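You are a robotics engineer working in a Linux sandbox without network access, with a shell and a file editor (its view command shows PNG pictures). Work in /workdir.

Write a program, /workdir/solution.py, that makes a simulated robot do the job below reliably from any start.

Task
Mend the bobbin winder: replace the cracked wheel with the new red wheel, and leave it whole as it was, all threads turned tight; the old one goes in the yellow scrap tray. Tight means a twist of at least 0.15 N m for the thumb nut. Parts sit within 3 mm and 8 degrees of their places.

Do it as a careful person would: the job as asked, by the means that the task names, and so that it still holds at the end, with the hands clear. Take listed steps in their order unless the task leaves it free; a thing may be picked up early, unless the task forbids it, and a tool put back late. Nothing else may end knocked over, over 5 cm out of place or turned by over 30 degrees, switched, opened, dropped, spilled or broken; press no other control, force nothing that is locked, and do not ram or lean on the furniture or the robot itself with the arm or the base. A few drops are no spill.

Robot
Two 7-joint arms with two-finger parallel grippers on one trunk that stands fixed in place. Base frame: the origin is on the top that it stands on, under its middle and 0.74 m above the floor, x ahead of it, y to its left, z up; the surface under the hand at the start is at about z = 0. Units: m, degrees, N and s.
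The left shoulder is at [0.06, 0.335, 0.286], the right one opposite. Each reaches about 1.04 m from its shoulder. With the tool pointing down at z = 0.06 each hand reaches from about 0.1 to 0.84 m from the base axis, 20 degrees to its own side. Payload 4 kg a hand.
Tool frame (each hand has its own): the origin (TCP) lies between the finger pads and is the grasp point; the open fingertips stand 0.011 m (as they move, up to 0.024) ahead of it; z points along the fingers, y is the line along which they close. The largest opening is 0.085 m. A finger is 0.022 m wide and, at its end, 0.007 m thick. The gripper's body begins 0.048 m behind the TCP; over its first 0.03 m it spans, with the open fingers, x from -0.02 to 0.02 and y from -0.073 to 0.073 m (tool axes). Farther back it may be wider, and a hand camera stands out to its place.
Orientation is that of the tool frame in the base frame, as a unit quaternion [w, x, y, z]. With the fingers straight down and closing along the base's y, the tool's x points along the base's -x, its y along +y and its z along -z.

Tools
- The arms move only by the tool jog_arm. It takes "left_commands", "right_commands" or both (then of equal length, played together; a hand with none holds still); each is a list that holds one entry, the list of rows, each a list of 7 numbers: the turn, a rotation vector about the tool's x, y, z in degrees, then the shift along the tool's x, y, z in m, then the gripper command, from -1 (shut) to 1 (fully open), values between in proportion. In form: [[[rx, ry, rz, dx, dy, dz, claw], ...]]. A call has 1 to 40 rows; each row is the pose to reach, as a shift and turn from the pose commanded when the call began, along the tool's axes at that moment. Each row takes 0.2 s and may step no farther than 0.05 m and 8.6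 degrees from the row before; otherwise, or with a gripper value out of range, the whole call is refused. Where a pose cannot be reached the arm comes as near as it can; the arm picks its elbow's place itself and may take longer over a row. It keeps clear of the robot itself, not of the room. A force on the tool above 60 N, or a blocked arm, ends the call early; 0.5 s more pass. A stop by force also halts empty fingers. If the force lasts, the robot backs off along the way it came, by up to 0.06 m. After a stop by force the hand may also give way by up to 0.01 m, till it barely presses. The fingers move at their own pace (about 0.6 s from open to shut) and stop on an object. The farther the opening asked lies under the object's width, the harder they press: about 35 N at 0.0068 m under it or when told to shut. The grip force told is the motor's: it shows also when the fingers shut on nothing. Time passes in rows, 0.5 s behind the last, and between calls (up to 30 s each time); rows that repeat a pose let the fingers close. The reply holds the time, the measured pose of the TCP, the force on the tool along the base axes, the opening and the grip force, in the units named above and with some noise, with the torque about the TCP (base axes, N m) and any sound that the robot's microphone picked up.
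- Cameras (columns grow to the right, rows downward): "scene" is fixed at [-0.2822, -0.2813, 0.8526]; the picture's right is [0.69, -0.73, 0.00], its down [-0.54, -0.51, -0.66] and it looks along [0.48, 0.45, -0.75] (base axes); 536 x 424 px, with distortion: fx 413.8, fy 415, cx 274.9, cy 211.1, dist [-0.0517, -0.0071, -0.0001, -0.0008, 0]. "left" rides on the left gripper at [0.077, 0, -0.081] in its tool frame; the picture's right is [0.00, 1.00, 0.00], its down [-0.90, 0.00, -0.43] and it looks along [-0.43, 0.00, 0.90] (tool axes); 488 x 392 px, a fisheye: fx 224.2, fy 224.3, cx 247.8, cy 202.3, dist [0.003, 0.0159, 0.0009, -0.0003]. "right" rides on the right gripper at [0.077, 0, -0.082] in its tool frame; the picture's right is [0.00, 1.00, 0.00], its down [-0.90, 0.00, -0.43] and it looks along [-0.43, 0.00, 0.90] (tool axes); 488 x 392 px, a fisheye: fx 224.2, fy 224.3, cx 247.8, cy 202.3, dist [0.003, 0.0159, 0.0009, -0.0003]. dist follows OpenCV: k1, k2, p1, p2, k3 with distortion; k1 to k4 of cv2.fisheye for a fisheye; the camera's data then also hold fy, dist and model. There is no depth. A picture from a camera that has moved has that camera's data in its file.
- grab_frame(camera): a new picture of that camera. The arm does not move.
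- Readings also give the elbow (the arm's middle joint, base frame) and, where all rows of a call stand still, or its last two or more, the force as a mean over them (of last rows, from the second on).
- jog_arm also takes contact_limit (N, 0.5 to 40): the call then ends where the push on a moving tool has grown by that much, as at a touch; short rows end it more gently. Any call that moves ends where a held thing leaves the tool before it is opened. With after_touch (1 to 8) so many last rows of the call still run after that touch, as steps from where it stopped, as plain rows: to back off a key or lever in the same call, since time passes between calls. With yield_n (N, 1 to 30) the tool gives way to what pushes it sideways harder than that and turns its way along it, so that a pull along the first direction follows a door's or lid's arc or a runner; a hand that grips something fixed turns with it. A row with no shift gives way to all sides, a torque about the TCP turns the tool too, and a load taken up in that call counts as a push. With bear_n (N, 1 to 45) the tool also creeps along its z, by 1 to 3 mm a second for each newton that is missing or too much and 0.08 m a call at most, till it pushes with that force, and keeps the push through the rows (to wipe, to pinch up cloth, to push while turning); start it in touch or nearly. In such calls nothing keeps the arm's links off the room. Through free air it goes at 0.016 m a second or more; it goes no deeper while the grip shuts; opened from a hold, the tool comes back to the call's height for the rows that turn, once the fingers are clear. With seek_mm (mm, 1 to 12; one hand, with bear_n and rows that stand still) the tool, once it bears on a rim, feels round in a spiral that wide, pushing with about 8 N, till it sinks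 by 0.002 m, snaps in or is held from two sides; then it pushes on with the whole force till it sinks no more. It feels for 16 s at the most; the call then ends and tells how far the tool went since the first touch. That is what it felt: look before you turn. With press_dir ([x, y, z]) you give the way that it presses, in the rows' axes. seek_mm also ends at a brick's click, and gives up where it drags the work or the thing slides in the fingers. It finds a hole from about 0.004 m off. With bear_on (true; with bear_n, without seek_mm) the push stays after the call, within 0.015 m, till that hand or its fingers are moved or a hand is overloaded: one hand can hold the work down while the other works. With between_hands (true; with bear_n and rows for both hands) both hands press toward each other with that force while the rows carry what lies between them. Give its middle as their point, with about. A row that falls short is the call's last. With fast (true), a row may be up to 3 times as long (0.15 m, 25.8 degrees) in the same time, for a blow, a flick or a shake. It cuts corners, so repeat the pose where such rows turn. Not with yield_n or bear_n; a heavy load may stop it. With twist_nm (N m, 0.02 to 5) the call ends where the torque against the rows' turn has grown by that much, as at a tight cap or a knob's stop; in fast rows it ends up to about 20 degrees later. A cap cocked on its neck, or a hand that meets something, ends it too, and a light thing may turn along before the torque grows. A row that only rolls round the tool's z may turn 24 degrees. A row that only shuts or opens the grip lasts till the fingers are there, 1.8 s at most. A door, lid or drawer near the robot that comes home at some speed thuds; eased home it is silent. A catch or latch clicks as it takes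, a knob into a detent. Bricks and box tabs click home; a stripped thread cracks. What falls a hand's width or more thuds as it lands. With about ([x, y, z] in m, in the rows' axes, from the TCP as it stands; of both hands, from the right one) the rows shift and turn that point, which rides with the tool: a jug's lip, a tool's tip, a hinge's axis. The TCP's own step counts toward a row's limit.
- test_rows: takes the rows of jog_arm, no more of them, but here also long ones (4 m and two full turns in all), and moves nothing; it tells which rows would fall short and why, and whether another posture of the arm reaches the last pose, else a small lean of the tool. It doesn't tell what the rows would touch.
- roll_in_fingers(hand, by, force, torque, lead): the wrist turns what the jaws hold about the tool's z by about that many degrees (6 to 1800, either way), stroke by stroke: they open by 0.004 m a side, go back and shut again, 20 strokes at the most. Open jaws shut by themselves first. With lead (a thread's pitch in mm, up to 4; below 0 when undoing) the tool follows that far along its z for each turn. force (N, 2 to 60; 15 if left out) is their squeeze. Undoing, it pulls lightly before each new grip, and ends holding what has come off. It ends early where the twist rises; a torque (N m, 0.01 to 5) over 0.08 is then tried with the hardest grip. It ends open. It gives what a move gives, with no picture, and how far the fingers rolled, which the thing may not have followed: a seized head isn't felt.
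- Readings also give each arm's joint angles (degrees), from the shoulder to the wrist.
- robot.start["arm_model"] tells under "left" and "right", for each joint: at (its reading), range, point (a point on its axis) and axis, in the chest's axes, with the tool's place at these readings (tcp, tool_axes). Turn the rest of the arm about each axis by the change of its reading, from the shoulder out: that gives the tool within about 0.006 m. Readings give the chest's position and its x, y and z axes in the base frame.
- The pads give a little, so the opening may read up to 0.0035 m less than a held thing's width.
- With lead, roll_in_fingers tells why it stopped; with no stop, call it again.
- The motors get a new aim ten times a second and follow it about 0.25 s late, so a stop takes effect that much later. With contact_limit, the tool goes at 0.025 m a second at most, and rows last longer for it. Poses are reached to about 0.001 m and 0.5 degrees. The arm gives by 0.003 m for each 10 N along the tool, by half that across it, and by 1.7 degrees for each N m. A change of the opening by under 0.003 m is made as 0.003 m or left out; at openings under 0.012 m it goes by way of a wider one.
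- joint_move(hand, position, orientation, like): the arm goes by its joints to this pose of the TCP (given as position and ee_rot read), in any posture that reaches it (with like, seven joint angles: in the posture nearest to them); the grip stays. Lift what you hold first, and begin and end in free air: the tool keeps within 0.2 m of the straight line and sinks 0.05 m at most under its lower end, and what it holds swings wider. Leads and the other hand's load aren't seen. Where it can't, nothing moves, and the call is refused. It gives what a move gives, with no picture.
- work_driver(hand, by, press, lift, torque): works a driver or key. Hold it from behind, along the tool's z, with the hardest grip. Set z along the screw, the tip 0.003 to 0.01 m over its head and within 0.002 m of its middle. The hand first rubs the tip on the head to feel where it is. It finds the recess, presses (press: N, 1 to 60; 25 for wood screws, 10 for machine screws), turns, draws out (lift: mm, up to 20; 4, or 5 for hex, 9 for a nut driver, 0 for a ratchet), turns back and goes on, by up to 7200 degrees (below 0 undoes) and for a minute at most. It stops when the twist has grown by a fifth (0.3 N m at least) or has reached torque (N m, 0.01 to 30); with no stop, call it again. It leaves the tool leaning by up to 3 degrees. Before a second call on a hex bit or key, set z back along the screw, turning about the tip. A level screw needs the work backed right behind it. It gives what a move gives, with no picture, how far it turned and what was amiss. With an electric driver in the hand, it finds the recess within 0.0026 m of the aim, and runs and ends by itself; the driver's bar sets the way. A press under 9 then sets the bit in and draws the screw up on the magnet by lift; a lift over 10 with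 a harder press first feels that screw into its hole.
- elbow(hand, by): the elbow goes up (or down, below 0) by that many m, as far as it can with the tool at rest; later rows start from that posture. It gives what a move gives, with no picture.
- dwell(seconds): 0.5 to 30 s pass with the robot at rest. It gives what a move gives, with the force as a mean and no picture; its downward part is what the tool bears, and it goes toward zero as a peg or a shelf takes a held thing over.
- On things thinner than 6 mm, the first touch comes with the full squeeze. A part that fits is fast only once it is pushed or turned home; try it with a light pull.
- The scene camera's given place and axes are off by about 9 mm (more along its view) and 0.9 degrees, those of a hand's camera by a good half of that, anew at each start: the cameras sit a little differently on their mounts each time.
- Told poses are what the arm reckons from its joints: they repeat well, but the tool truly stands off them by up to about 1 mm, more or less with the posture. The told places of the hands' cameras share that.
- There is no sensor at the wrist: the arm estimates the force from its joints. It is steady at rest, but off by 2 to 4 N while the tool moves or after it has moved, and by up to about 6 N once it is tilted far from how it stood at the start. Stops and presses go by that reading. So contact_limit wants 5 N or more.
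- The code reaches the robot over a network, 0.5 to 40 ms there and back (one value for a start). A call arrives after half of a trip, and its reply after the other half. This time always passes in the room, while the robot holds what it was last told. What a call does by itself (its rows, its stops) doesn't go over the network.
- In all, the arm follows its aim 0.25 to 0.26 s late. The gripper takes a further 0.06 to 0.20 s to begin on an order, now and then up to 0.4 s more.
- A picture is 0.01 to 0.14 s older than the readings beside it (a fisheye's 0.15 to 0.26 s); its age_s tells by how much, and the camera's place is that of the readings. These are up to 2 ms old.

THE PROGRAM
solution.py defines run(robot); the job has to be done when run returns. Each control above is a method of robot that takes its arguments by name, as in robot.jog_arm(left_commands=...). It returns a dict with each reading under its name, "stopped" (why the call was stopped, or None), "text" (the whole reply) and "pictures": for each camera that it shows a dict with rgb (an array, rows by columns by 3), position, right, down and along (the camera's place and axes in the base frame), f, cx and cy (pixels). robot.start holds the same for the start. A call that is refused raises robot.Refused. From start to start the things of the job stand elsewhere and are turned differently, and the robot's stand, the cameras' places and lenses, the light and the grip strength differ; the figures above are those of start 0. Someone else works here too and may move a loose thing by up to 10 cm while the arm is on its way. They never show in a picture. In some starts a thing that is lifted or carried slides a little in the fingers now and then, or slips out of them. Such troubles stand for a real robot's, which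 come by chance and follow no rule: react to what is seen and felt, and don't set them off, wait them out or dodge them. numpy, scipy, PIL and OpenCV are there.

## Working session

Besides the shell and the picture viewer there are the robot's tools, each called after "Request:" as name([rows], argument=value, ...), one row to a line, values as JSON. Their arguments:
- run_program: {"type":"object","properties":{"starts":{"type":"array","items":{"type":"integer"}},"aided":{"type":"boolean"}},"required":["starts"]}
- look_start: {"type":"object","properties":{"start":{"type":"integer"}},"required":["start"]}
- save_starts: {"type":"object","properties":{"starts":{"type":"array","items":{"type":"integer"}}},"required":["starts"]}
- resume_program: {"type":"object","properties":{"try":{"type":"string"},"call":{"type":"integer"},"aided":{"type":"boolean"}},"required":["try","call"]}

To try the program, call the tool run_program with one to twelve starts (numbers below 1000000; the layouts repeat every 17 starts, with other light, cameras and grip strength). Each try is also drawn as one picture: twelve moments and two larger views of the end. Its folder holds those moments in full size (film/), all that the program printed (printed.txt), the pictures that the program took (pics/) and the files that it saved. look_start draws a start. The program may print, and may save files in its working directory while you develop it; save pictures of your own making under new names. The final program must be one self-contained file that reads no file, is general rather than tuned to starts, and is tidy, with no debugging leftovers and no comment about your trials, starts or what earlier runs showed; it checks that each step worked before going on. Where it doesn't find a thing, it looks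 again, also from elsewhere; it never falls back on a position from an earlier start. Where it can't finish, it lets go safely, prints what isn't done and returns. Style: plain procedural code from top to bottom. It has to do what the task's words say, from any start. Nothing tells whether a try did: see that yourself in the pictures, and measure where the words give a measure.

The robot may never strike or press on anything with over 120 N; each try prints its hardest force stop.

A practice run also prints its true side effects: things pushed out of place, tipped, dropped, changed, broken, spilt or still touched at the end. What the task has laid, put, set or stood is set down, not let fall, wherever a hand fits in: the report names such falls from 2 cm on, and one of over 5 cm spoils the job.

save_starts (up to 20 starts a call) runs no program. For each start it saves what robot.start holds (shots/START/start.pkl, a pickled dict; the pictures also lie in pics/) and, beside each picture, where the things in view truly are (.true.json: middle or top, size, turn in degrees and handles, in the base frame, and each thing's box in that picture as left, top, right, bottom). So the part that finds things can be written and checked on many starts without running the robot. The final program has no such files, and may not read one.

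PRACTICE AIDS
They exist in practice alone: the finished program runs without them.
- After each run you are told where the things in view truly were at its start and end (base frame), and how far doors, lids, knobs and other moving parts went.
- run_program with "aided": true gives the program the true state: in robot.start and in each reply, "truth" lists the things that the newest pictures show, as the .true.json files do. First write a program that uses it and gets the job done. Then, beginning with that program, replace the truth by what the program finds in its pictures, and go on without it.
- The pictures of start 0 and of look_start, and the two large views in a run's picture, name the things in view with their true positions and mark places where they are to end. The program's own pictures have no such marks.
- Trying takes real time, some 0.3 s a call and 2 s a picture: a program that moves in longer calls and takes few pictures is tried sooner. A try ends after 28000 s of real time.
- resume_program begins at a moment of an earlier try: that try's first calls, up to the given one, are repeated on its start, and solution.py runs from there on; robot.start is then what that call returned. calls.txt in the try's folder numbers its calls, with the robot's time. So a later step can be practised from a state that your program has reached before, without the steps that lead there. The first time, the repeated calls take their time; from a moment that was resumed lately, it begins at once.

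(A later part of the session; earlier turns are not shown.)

Request:
run_program(starts=[2015,2016,2017,2018,2019,2020,2021,2022,2023,2024,2025,2026])

```text
start 2015: the program ran to its end; ended at 905 s after 434 calls; force stops 0; side effects: none; picture: runs/037_start2015/film.png
truly, at the start (base frame, m): drive wheel middle [0.21, -0.231, 0.034], turned -45.0 degrees; red wheel middle [0.246, -0.123, 0.006], turned -38.0 degrees; winder cover middle [0.23, -0.252, 0.039], turned -45.0 degrees; crank wheel middle [0.21, -0.231, 0.06], turned -45.0 degrees; orange bobbin middle [0.261, -0.282, 0.05], turned -45.0 degrees; thumb nut middle [0.167, -0.188, 0.05], turned -45.0 degrees; thumb nut middle [0.294, -0.315, 0.05], turned -45.0 degrees; cracked wheel middle [0.242, -0.263, 0.02], turned -45.0 degrees; winder scrap top [0.421, -0.499, 0.004], turned -45.0 degrees; yellow scrap tray middle [0.421, -0.499, 0.013], turned -45.0 degrees; leaflet middle [0.526, -0.128, 0.133], turned -38.0 degrees
truly, at the end (base frame, m): drive wheel middle [0.21, -0.231, 0.034], turned -45.0 degrees; red wheel middle [0.242, -0.263, 0.02], turned -77.0 degrees; winder cover middle [0.23, -0.252, 0.038], turned -45.0 degrees; crank wheel middle [0.209, -0.231, 0.06], turned -45.0 degrees; orange bobbin middle [0.26, -0.283, 0.05], turned -30.0 degrees; thumb nut middle [0.167, -0.188, 0.05], turned 91.0 degrees; thumb nut middle [0.294, -0.315, 0.05], turned 23.0 degrees; cracked wheel middle [0.418, -0.496, 0.01], turned -30.0 degrees; winder scrap top [0.421, -0.499, 0.004], turned -45.0 degrees; leaflet middle [0.526, -0.128, 0.133], turned -38.0 degrees; yellow scrap tray middle [0.421, -0.499, 0.013], turned -45.0 degrees
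Setback: the cover slipped out of the fingers.
Setback: the cover slipped out of the fingers.
The winder is mended and the cracked wheel is in the tray.

start 2016: the program ran to its end; ended at 798 s after 372 calls; force stops 0; side effects: none; picture: runs/037_start2016/film.png
truly, at the start (base frame, m): drive wheel middle [0.185, 0.088, 0.034], turned -90.0 degrees; winding spindle middle [0.185, 0.016, 0.035], turned -90.0 degrees; red wheel middle [0.029, 0.205, 0.006], turned -111.0 degrees; winder cover middle [0.185, 0.059, 0.039], turned -90.0 degrees; crank wheel middle [0.185, 0.088, 0.06], turned -90.0 degrees; orange bobbin middle [0.185, 0.016, 0.05], turned -90.0 degrees; thumb nut middle [0.185, 0.149, 0.05], turned -90.0 degrees; thumb nut middle [0.185, -0.031, 0.05], turned -90.0 degrees; cracked wheel middle [0.185, 0.043, 0.02], turned -90.0 degrees; winder scrap top [0.233, -0.113, 0.004], turned 50.0 degrees; leaflet middle [0.477, -0.052, 0.133], turned -97.0 degrees; yellow scrap tray middle [0.233, -0.113, 0.013], turned 50.0 degrees
truly, at the end (base frame, m): drive wheel middle [0.185, 0.088, 0.034], turned -90.0 degrees; winding spindle middle [0.185, 0.016, 0.035], turned -90.0 degrees; red wheel middle [0.185, 0.042, 0.02], turned -156.0 degrees; winder cover middle [0.185, 0.059, 0.038], turned -90.0 degrees; crank wheel middle [0.185, 0.088, 0.06], turned -91.0 degrees; orange bobbin middle [0.185, 0.016, 0.05], turned -90.0 degrees; thumb nut middle [0.185, 0.149, 0.05], turned -23.0 degrees; thumb nut middle [0.185, -0.031, 0.05], turned -31.0 degrees; cracked wheel middle [0.231, -0.11, 0.01], turned -180.0 degrees; winder scrap top [0.233, -0.113, 0.004], turned 50.0 degrees; leaflet middle [0.477, -0.052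, 0.133], turned -97.0 degrees; yellow scrap tray middle [0.233, -0.113, 0.013], turned 50.0 degrees
The winder is mended and the cracked wheel is in the tray.

start 2017: the program ran to its end; ended at 1018 s after 522 calls; force stops 0; side effects: none; picture: runs/037_start2017/film.png
truly, at the start (base frame, m): drive wheel middle [0.21, -0.231, 0.034], turned -45.0 degrees; red wheel middle [0.172, -0.412, 0.006], turned 58.0 degrees; winder cover middle [0.23, -0.252, 0.039], turned -45.0 degrees; crank wheel middle [0.21, -0.231, 0.06], turned -45.0 degrees; orange bobbin middle [0.261, -0.282, 0.05], turned -45.0 degrees; thumb nut middle [0.167, -0.188, 0.05], turned -45.0 degrees; thumb nut middle [0.294, -0.315, 0.05], turned -45.0 degrees; cracked wheel middle [0.242, -0.263, 0.02], turned -45.0 degrees; winder scrap top [0.421, -0.499, 0.004], turned -45.0 degrees; leaflet middle [0.328, -0.098, 0.133], turned -36.0 degrees; yellow scrap tray middle [0.421, -0.499, 0.013], turned -45.0 degrees
truly, at the end (base frame, m): drive wheel middle [0.21, -0.232, 0.034], turned -45.0 degrees; winding spindle middle [0.261, -0.282, 0.035], turned -45.0 degrees; red wheel middle [0.242, -0.263, 0.02], turned 119.0 degrees; winder cover middle [0.231, -0.252, 0.038], turned -45.0 degrees; crank wheel middle [0.21, -0.232, 0.06], turned -45.0 degrees; orange bobbin middle [0.261, -0.282, 0.05], turned -45.0 degrees; thumb nut middle [0.167, -0.188, 0.05], turned 159.0 degrees; thumb nut middle [0.294, -0.315, 0.05], turned 20.0 degrees; cracked wheel middle [0.419, -0.497, 0.01], turned -45.0 degrees; winder scrap top [0.421, -0.499, 0.004], turned -45.0 degrees; leaflet middle [0.328, -0.097, 0.133], turned -36.0 degrees; yellow scrap tray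 middle [0.421, -0.499, 0.013], turned -45.0 degrees
Setback: the cover slipped out of the fingers.
Setback: the first nut slipped out of the fingers.
Setback: the crank is not where it was.
The winder is mended and the cracked wheel is in the tray.

start 2018: the program ran to its end; ended at 854 s after 401 calls; force stops 0; side effects: none; picture: runs/037_start2018/film.png
truly, at the start (base frame, m): drive wheel middle [0.21, -0.231, 0.034], turned -45.0 degrees; red wheel middle [0.047, -0.17, 0.006], turned 28.0 degrees; winder cover middle [0.23, -0.252, 0.039], turned -45.0 degrees; crank wheel middle [0.21, -0.231, 0.06], turned -45.0 degrees; orange bobbin middle [0.261, -0.282, 0.05], turned -45.0 degrees; thumb nut middle [0.167, -0.188, 0.05], turned -45.0 degrees; thumb nut middle [0.294, -0.315, 0.05], turned -45.0 degrees; cracked wheel middle [0.242, -0.263, 0.02], turned -45.0 degrees; winder scrap top [0.421, -0.499, 0.004], turned -45.0 degrees; leaflet middle [0.386, -0.111, 0.133], turned -38.0 degrees; yellow scrap tray middle [0.421, -0.499, 0.013], turned -45.0 degrees
truly, at the end (base frame, m): drive wheel middle [0.21, -0.231, 0.034], turned -45.0 degrees; winding spindle middle [0.261, -0.282, 0.035], turned -45.0 degrees; red wheel middle [0.242, -0.263, 0.02], turned 148.0 degrees; winder cover middle [0.23, -0.252, 0.038], turned -45.0 degrees; crank wheel middle [0.21, -0.232, 0.06], turned -45.0 degrees; orange bobbin middle [0.261, -0.282, 0.05], turned -45.0 degrees; thumb nut middle [0.167, -0.188, 0.05], turned 15.0 degrees; thumb nut middle [0.294, -0.315, 0.05], turned 24.0 degrees; cracked wheel middle [0.42, -0.494, 0.01], turned -90.0 degrees; winder scrap top [0.421, -0.499, 0.004], turned -45.0 degrees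; leaflet middle [0.386, -0.111, 0.133], turned -38.0 degrees; yellow scrap tray middle [0.421, -0.499, 0.013], turned -45.0 degrees
The winder is mended and the cracked wheel is in the tray.

start 2019: the program ran to its end; ended at 928 s after 429 calls; force stops 0; side effects: none; picture: runs/037_start2019/film.png
truly, at the start (base frame, m): drive wheel middle [0.21, -0.231, 0.034], turned -45.0 degrees; winding spindle middle [0.261, -0.282, 0.035], turned -45.0 degrees; red wheel middle [0.157, -0.094, 0.006], turned 34.0 degrees; winder cover middle [0.23, -0.252, 0.039], turned -45.0 degrees; crank wheel middle [0.21, -0.231, 0.06], turned -45.0 degrees; orange bobbin middle [0.261, -0.282, 0.05], turned -45.0 degrees; thumb nut middle [0.167, -0.188, 0.05], turned -45.0 degrees; thumb nut middle [0.294, -0.315, 0.05], turned -45.0 degrees; cracked wheel middle [0.242, -0.263, 0.02], turned -45.0 degrees; winder scrap top [0.421, -0.499, 0.004], turned -45.0 degrees; leaflet middle [0.493, -0.141, 0.133], turned -60.0 degrees; yellow scrap tray middle [0.421, -0.499, 0.013], turned -45.0 degrees
truly, at the end (base frame, m): drive wheel middle [0.21, -0.231, 0.034], turned -46.0 degrees; winding spindle middle [0.261, -0.282, 0.035], turned -46.0 degrees; red wheel middle [0.242, -0.263, 0.02], turned 109.0 degrees; winder cover middle [0.231, -0.251, 0.038], turned -45.0 degrees; crank wheel middle [0.209, -0.232, 0.06], turned -45.0 degrees; orange bobbin middle [0.261, -0.282, 0.05], turned -44.0 degrees; thumb nut middle [0.167, -0.188, 0.05], turned 13.0 degrees; thumb nut middle [0.294, -0.315, 0.05], turned 16.0 degrees; cracked wheel middle [0.421, -0.495, 0.01], turned 2.0 degrees; winder scrap top [0.421, -0.499, 0.004], turned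 -45.0 degrees; leaflet middle [0.493, -0.141, 0.133], turned -60.0 degrees; yellow scrap tray middle [0.421, -0.499, 0.013], turned -45.0 degrees
Setback: the cracked wheel was not between the fingers.
The winder is mended and the cracked wheel is in the tray.

start 2020: the program ran to its end; ended at 833 s after 396 calls; force stops 0; side effects: none; picture: runs/037_start2020/film.png
truly, at the start (base frame, m): drive wheel middle [0.185, 0.188, 0.034], turned -90.0 degrees; winding spindle middle [0.185, 0.116, 0.035], turned -90.0 degrees; red wheel middle [0.049, 0.192, 0.006], turned 152.0 degrees; winder cover middle [0.185, 0.159, 0.039], turned -90.0 degrees; crank wheel middle [0.185, 0.188, 0.06], turned -90.0 degrees; orange bobbin middle [0.185, 0.116, 0.05], turned -90.0 degrees; thumb nut middle [0.185, 0.249, 0.05], turned -90.0 degrees; thumb nut middle [0.185, 0.069, 0.05], turned -90.0 degrees; cracked wheel middle [0.185, 0.143, 0.02], turned -90.0 degrees; winder scrap top [0.145, -0.15, 0.004], turned -90.0 degrees; leaflet middle [0.494, 0.206, 0.133], turned -86.0 degrees; yellow scrap tray middle [0.145, -0.15, 0.013], turned -90.0 degrees
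truly, at the end (base frame, m): drive wheel middle [0.185, 0.188, 0.034], turned -90.0 degrees; winding spindle middle [0.185, 0.116, 0.035], turned -90.0 degrees; red wheel middle [0.185, 0.142, 0.02], turned 106.0 degrees; winder cover middle [0.184, 0.159, 0.038], turned -90.0 degrees; crank wheel middle [0.185, 0.188, 0.06], turned -90.0 degrees; orange bobbin middle [0.185, 0.116, 0.05], turned -91.0 degrees; thumb nut middle [0.185, 0.249, 0.05], turned -39.0 degrees; thumb nut middle [0.185, 0.069, 0.05], turned -8.0 degrees; cracked wheel middle [0.149, -0.136, 0.01], turned -135.0 degrees; winder scrap top [0.145, -0.15, 0.004], turned -90.0 degrees; leaflet middle [0.494, 0.206, 0.133], turned -86.0 degrees
Setback: the bobbin was not between the fingers.
The winder is mended and the cracked wheel is in the tray.

start 2021: the program ran to its end; ended at 982 s after 524 calls; force stops 0; side effects: none; picture: runs/037_start2021/film.png
truly, at the start (base frame, m): drive wheel middle [0.21, -0.231, 0.034], turned -45.0 degrees; red wheel middle [0.08, -0.096, 0.006], turned -12.0 degrees; winder cover middle [0.23, -0.252, 0.039], turned -45.0 degrees; crank wheel middle [0.21, -0.231, 0.06], turned -45.0 degrees; orange bobbin middle [0.261, -0.282, 0.05], turned -45.0 degrees; thumb nut middle [0.167, -0.188, 0.05], turned -45.0 degrees; thumb nut middle [0.294, -0.315, 0.05], turned -45.0 degrees; cracked wheel middle [0.242, -0.263, 0.02], turned -45.0 degrees; winder scrap top [0.284, -0.416, 0.004], turned -63.0 degrees; leaflet middle [0.451, -0.039, 0.133], turned -34.0 degrees; yellow scrap tray middle [0.284, -0.416, 0.013], turned -63.0 degrees
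truly, at the end (base frame, m): drive wheel middle [0.21, -0.231, 0.034], turned -45.0 degrees; winding spindle middle [0.261, -0.282, 0.035], turned -45.0 degrees; red wheel middle [0.242, -0.263, 0.02], turned 33.0 degrees; winder cover middle [0.231, -0.252, 0.038], turned -45.0 degrees; crank wheel middle [0.21, -0.232, 0.06], turned -45.0 degrees; orange bobbin middle [0.261, -0.282, 0.05], turned -45.0 degrees; thumb nut middle [0.167, -0.188, 0.05], turned -148.0 degrees; thumb nut middle [0.294, -0.315, 0.05], turned -10.0 degrees; cracked wheel middle [0.286, -0.42, 0.01], turned -106.0 degrees; winder scrap top [0.284, -0.416, 0.004], turned -63.0 degrees; leaflet middle [0.451, -0.039, 0.133], turned -34.0 degrees; yellow scrap tray middle [0.284, -0.416, 0.013], turned -63.0 degrees
Setback: the first nut slipped out of the fingers.
Setback: the first nut slipped out of the fingers.
Setback: the first nut slipped out of the fingers.
Setback: the second nut slipped out of the fingers.
The winder is mended and the cracked wheel is in the tray.

start 2022: the program ran to its end; ended at 872 s after 400 calls; force stops 0; side effects: none; picture: runs/037_start2022/film.png
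truly, at the start (base frame, m): drive wheel middle [0.21, -0.231, 0.034], turned -45.0 degrees; red wheel middle [0.065, -0.193, 0.006], turned 80.0 degrees; winder cover middle [0.23, -0.252, 0.039], turned -45.0 degrees; crank wheel middle [0.21, -0.231, 0.06], turned -45.0 degrees; orange bobbin middle [0.261, -0.282, 0.05], turned -45.0 degrees; thumb nut middle [0.167, -0.188, 0.05], turned -45.0 degrees; thumb nut middle [0.294, -0.315, 0.05], turned -45.0 degrees; cracked wheel middle [0.242, -0.263, 0.02], turned -45.0 degrees; winder scrap top [0.311, -0.409, 0.004], turned -171.0 degrees; leaflet middle [0.349, -0.142, 0.133], turned -45.0 degrees; yellow scrap tray middle [0.311, -0.409, 0.013], turned -171.0 degrees
truly, at the end (base frame, m): drive wheel middle [0.21, -0.231, 0.034], turned -47.0 degrees; red wheel middle [0.242, -0.264, 0.02], turned 81.0 degrees; winder cover middle [0.231, -0.251, 0.038], turned -45.0 degrees; crank wheel middle [0.21, -0.231, 0.06], turned -45.0 degrees; orange bobbin middle [0.261, -0.282, 0.05], turned -45.0 degrees; thumb nut middle [0.167, -0.188, 0.05], turned 17.0 degrees; thumb nut middle [0.294, -0.315, 0.05], turned 25.0 degrees; cracked wheel middle [0.309, -0.409, 0.01], turned -73.0 degrees; winder scrap top [0.311, -0.409, 0.004], turned -171.0 degrees; leaflet middle [0.349, -0.142, 0.133], turned -45.0 degrees; yellow scrap tray middle [0.311, -0.409, 0.013], turned -171.0 degrees
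The winder is mended and the cracked wheel is in the tray.

start 2023: the program ran to its end; ended at 869 s after 408 calls; force stops 0; side effects: none; picture: runs/037_start2023/film.png
truly, at the start (base frame, m): drive wheel middle [0.185, 0.188, 0.034], turned -90.0 degrees; winding spindle middle [0.185, 0.116, 0.035], turned -90.0 degrees; red wheel middle [0.1, 0.186, 0.006], turned -117.0 degrees; winder cover middle [0.185, 0.159, 0.039], turned -90.0 degrees; crank wheel middle [0.185, 0.188, 0.06], turned -90.0 degrees; orange bobbin middle [0.185, 0.116, 0.05], turned -90.0 degrees; thumb nut middle [0.185, 0.249, 0.05], turned -90.0 degrees; thumb nut middle [0.185, 0.069, 0.05], turned -90.0 degrees; cracked wheel middle [0.185, 0.143, 0.02], turned -90.0 degrees; winder scrap top [0.145, -0.15, 0.004], turned -90.0 degrees; leaflet middle [0.5, 0.103, 0.133], turned -87.0 degrees; yellow scrap tray middle [0.145, -0.15, 0.013], turned -90.0 degrees
truly, at the end (base frame, m): drive wheel middle [0.185, 0.188, 0.034], turned -90.0 degrees; winding spindle middle [0.185, 0.116, 0.035], turned -90.0 degrees; red wheel middle [0.185, 0.143, 0.02], turned -72.0 degrees; winder cover middle [0.185, 0.159, 0.038], turned -90.0 degrees; crank wheel middle [0.185, 0.189, 0.06], turned -90.0 degrees; orange bobbin middle [0.185, 0.117, 0.05], turned -30.0 degrees; thumb nut middle [0.185, 0.249, 0.05], turned -43.0 degrees; thumb nut middle [0.185, 0.069, 0.05], turned -7.0 degrees; cracked wheel middle [0.148, -0.14, 0.01], turned -135.0 degrees; winder scrap top [0.145, -0.15, 0.004], turned -90.0 degrees; leaflet middle [0.5, 0.103, 0.133], turned -87.0 degrees
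Setback: the bobbin was not between the fingers.
The winder is mended and the cracked wheel is in the tray.

start 2024: the program ran to its end; ended at 594 s after 247 calls; force stops 0; side effects: none; picture: runs/037_start2024/film.png
truly, at the start (base frame, m): drive wheel middle [0.21, -0.231, 0.034], turned -45.0 degrees; winding spindle middle [0.261, -0.282, 0.035], turned -45.0 degrees; red wheel middle [0.001, -0.168, 0.006], turned -28.0 degrees; winder cover middle [0.231, -0.252, 0.039], turned -45.0 degrees; crank wheel middle [0.21, -0.231, 0.06], turned -45.0 degrees; orange bobbin middle [0.261, -0.282, 0.05], turned -45.0 degrees; thumb nut middle [0.167, -0.188, 0.05], turned -45.0 degrees; thumb nut middle [0.294, -0.315, 0.05], turned -45.0 degrees; cracked wheel middle [0.242, -0.263, 0.02], turned -45.0 degrees; winder scrap top [0.421, -0.499, 0.004], turned -45.0 degrees; yellow scrap tray middle [0.421, -0.499, 0.013], turned -45.0 degrees; leaflet middle [0.413, -0.079, 0.133], turned -33.0 degrees
truly, at the end (base frame, m): drive wheel middle [0.209, -0.231, 0.034], turned -45.0 degrees; red wheel middle [0.001, -0.168, 0.006], turned -28.0 degrees; winder cover middle [0.225, -0.258, 0.051], turned -44.0 degrees; crank wheel middle [0.29, -0.177, 0.016], turned -30.0 degrees; orange bobbin middle [0.35, -0.237, 0.006], turned -75.0 degrees; thumb nut middle [0.17, -0.101, 0.007], turned -119.0 degrees; thumb nut middle [0.184, -0.357, 0.007], turned 1.0 degrees; cracked wheel middle [0.242, -0.263, 0.02], turned -45.0 degrees; winder scrap top [0.421, -0.499, 0.004], turned -45.0 degrees; leaflet middle [0.413, -0.079, 0.133], turned -33.0 degrees; yellow scrap tray middle [0.421, -0.499, 0.013], turned -45.0 degrees
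Setback: the cover slipped out of the fingers.
Stopped because the cover was not found. Not done: take off the cover; put the cracked wheel in the tray; fit the red wheel; fit the cover; fit the first nut; fit the second nut; fit the crank; fit the bobbin.

start 2025: the program ran to its end; ended at 810 s after 373 calls; force stops 0; side effects: none; picture: runs/037_start2025/film.png
truly, at the start (base frame, m): drive wheel middle [0.21, -0.231, 0.034], turned -45.0 degrees; red wheel middle [0.073, -0.126, 0.006], turned 15.0 degrees; winder cover middle [0.231, -0.252, 0.039], turned -45.0 degrees; crank wheel middle [0.21, -0.231, 0.06], turned -45.0 degrees; orange bobbin middle [0.261, -0.282, 0.05], turned -45.0 degrees; thumb nut middle [0.167, -0.188, 0.05], turned -45.0 degrees; thumb nut middle [0.294, -0.315, 0.05], turned -45.0 degrees; cracked wheel middle [0.242, -0.263, 0.02], turned -45.0 degrees; winder scrap top [0.367, -0.378, 0.004], turned 32.0 degrees; leaflet middle [0.371, -0.116, 0.133], turned -45.0 degrees; yellow scrap tray middle [0.367, -0.378, 0.013], turned 32.0 degrees
truly, at the end (base frame, m): drive wheel middle [0.21, -0.231, 0.034], turned -45.0 degrees; winding spindle middle [0.261, -0.282, 0.035], turned -45.0 degrees; red wheel middle [0.242, -0.263, 0.02], turned 106.0 degrees; winder cover middle [0.231, -0.253, 0.038], turned -45.0 degrees; crank wheel middle [0.21, -0.232, 0.06], turned -44.0 degrees; orange bobbin middle [0.261, -0.282, 0.05], turned -44.0 degrees; thumb nut middle [0.167, -0.188, 0.05], turned 115.0 degrees; thumb nut middle [0.294, -0.315, 0.05], turned 43.0 degrees; cracked wheel middle [0.366, -0.38, 0.01], turned -61.0 degrees; winder scrap top [0.367, -0.378, 0.004], turned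 32.0 degrees; leaflet middle [0.371, -0.116, 0.133], turned -45.0 degrees; yellow scrap tray middle [0.367, -0.378, 0.013], turned 32.0 degrees
The winder is mended and the cracked wheel is in the tray.

start 2026: the program ran to its end; ended at 800 s after 384 calls; force stops 0; side effects: none; picture: runs/037_start2026/film.png
truly, at the start (base frame, m): drive wheel middle [0.185, 0.188, 0.034], turned -90.0 degrees; red wheel middle [0.003, 0.21, 0.006], turned 159.0 degrees; winder cover middle [0.185, 0.159, 0.039], turned -90.0 degrees; crank wheel middle [0.185, 0.188, 0.06], turned -90.0 degrees; orange bobbin middle [0.185, 0.116, 0.05], turned -90.0 degrees; thumb nut middle [0.185, 0.249, 0.05], turned -90.0 degrees; thumb nut middle [0.185, 0.069, 0.05], turned -90.0 degrees; cracked wheel middle [0.185, 0.143, 0.02], turned -90.0 degrees; winder scrap top [0.145, -0.15, 0.004], turned -90.0 degrees; leaflet middle [0.478, 0.202, 0.133], turned -80.0 degrees; yellow scrap tray middle [0.145, -0.15, 0.013], turned -90.0 degrees
truly, at the end (base frame, m): drive wheel middle [0.185, 0.188, 0.034], turned -90.0 degrees; red wheel middle [0.185, 0.143, 0.02], turned 129.0 degrees; winder cover middle [0.185, 0.159, 0.038], turned -90.0 degrees; crank wheel middle [0.185, 0.189, 0.06], turned -90.0 degrees; orange bobbin middle [0.185, 0.117, 0.05], turned -75.0 degrees; thumb nut middle [0.185, 0.249, 0.05], turned 5.0 degrees; thumb nut middle [0.185, 0.069, 0.05], turned -8.0 degrees; cracked wheel middle [0.147, -0.149, 0.01], turned -135.0 degrees; winder scrap top [0.145, -0.15, 0.004], turned -90.0 degrees; leaflet middle [0.478, 0.202, 0.133], turned -80.0 degrees
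Setback: the first nut was not between the fingers.
The winder is mended and the cracked wheel is in the tray.
```

```bash
cd /workdir && md5sum solution.py final_v9.py && ls runs | tail -15 && ls runs/037_start2024 && cat runs/037_start2024/printed.txt && ls runs/037_start2024/pics | wc -l && tail -60 runs/037_start2024/calls.txt
```

```text
488e2947f8751291fd2b8da23eb39165  solution.py
488e2947f8751291fd2b8da23eb39165  final_v9.py
036_start0
036_start3
036_start9
037_start2015
037_start2016
037_start2017
037_start2018
037_start2019
037_start2020
037_start2021
037_start2022
037_start2023
037_start2024
037_start2025
037_start2026
calls.txt
film
film.png
pics
printed.txt
solution.py
Setback: the cover slipped out of the fingers.
Stopped because the cover was not found. Not done: take off the cover; put the cracked wheel in the tray; fit the red wheel; fit the cover; fit the first nut; fit the second nut; fit the crank; fit the bobbin.
68
188 419.6 s jog_arm
189 419.6 s grab_frame
190 433.4 s test_rows
191 435.3 s jog_arm
192 437.2 s jog_arm
193 439.2 s jog_arm
194 439.2 s grab_frame
195 439.4 s test_rows
196 440.9 s jog_arm
197 440.9 s grab_frame
198 441.2 s test_rows
199 442.7 s jog_arm
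200 442.7 s grab_frame
201 467.5 s test_rows
202 469.8 s jog_arm
203 469.8 s grab_frame
204 469.9 s test_rows
205 471.6 s jog_arm
206 473.6 s jog_arm
207 473.6 s grab_frame
208 473.7 s test_rows
209 475.6 s jog_arm
210 477.5 s jog_arm
211 477.5 s grab_frame
212 491.9 s test_rows
213 494.4 s jog_arm
214 494.4 s grab_frame
215 494.6 s test_rows
216 496.5 s jog_arm
217 498.5 s jog_arm
218 499.7 s elbow
219 499.7 s grab_frame
220 499.9 s test_rows
221 501.7 s jog_arm
222 501.7 s grab_frame
223 528.0 s test_rows
224 530.5 s jog_arm
225 530.5 s grab_frame
226 530.6 s test_rows
227 532.5 s jog_arm
228 534.2 s jog_arm
229 534.3 s grab_frame
230 534.4 s test_rows
231 536.3 s jog_arm
232 538.0 s jog_arm
233 538.0 s grab_frame
234 554.7 s test_rows
235 556.5 s jog_arm
236 558.2 s jog_arm
237 558.2 s grab_frame
238 558.4 s test_rows
239 560.7 s jog_arm
240 560.8 s grab_frame
241 561.0 s test_rows
242 562.5 s jog_arm
243 562.5 s grab_frame
244 590.0 s jog_arm
245 590.1 s test_rows
246 591.8 s jog_arm
247 593.5 s jog_arm
```

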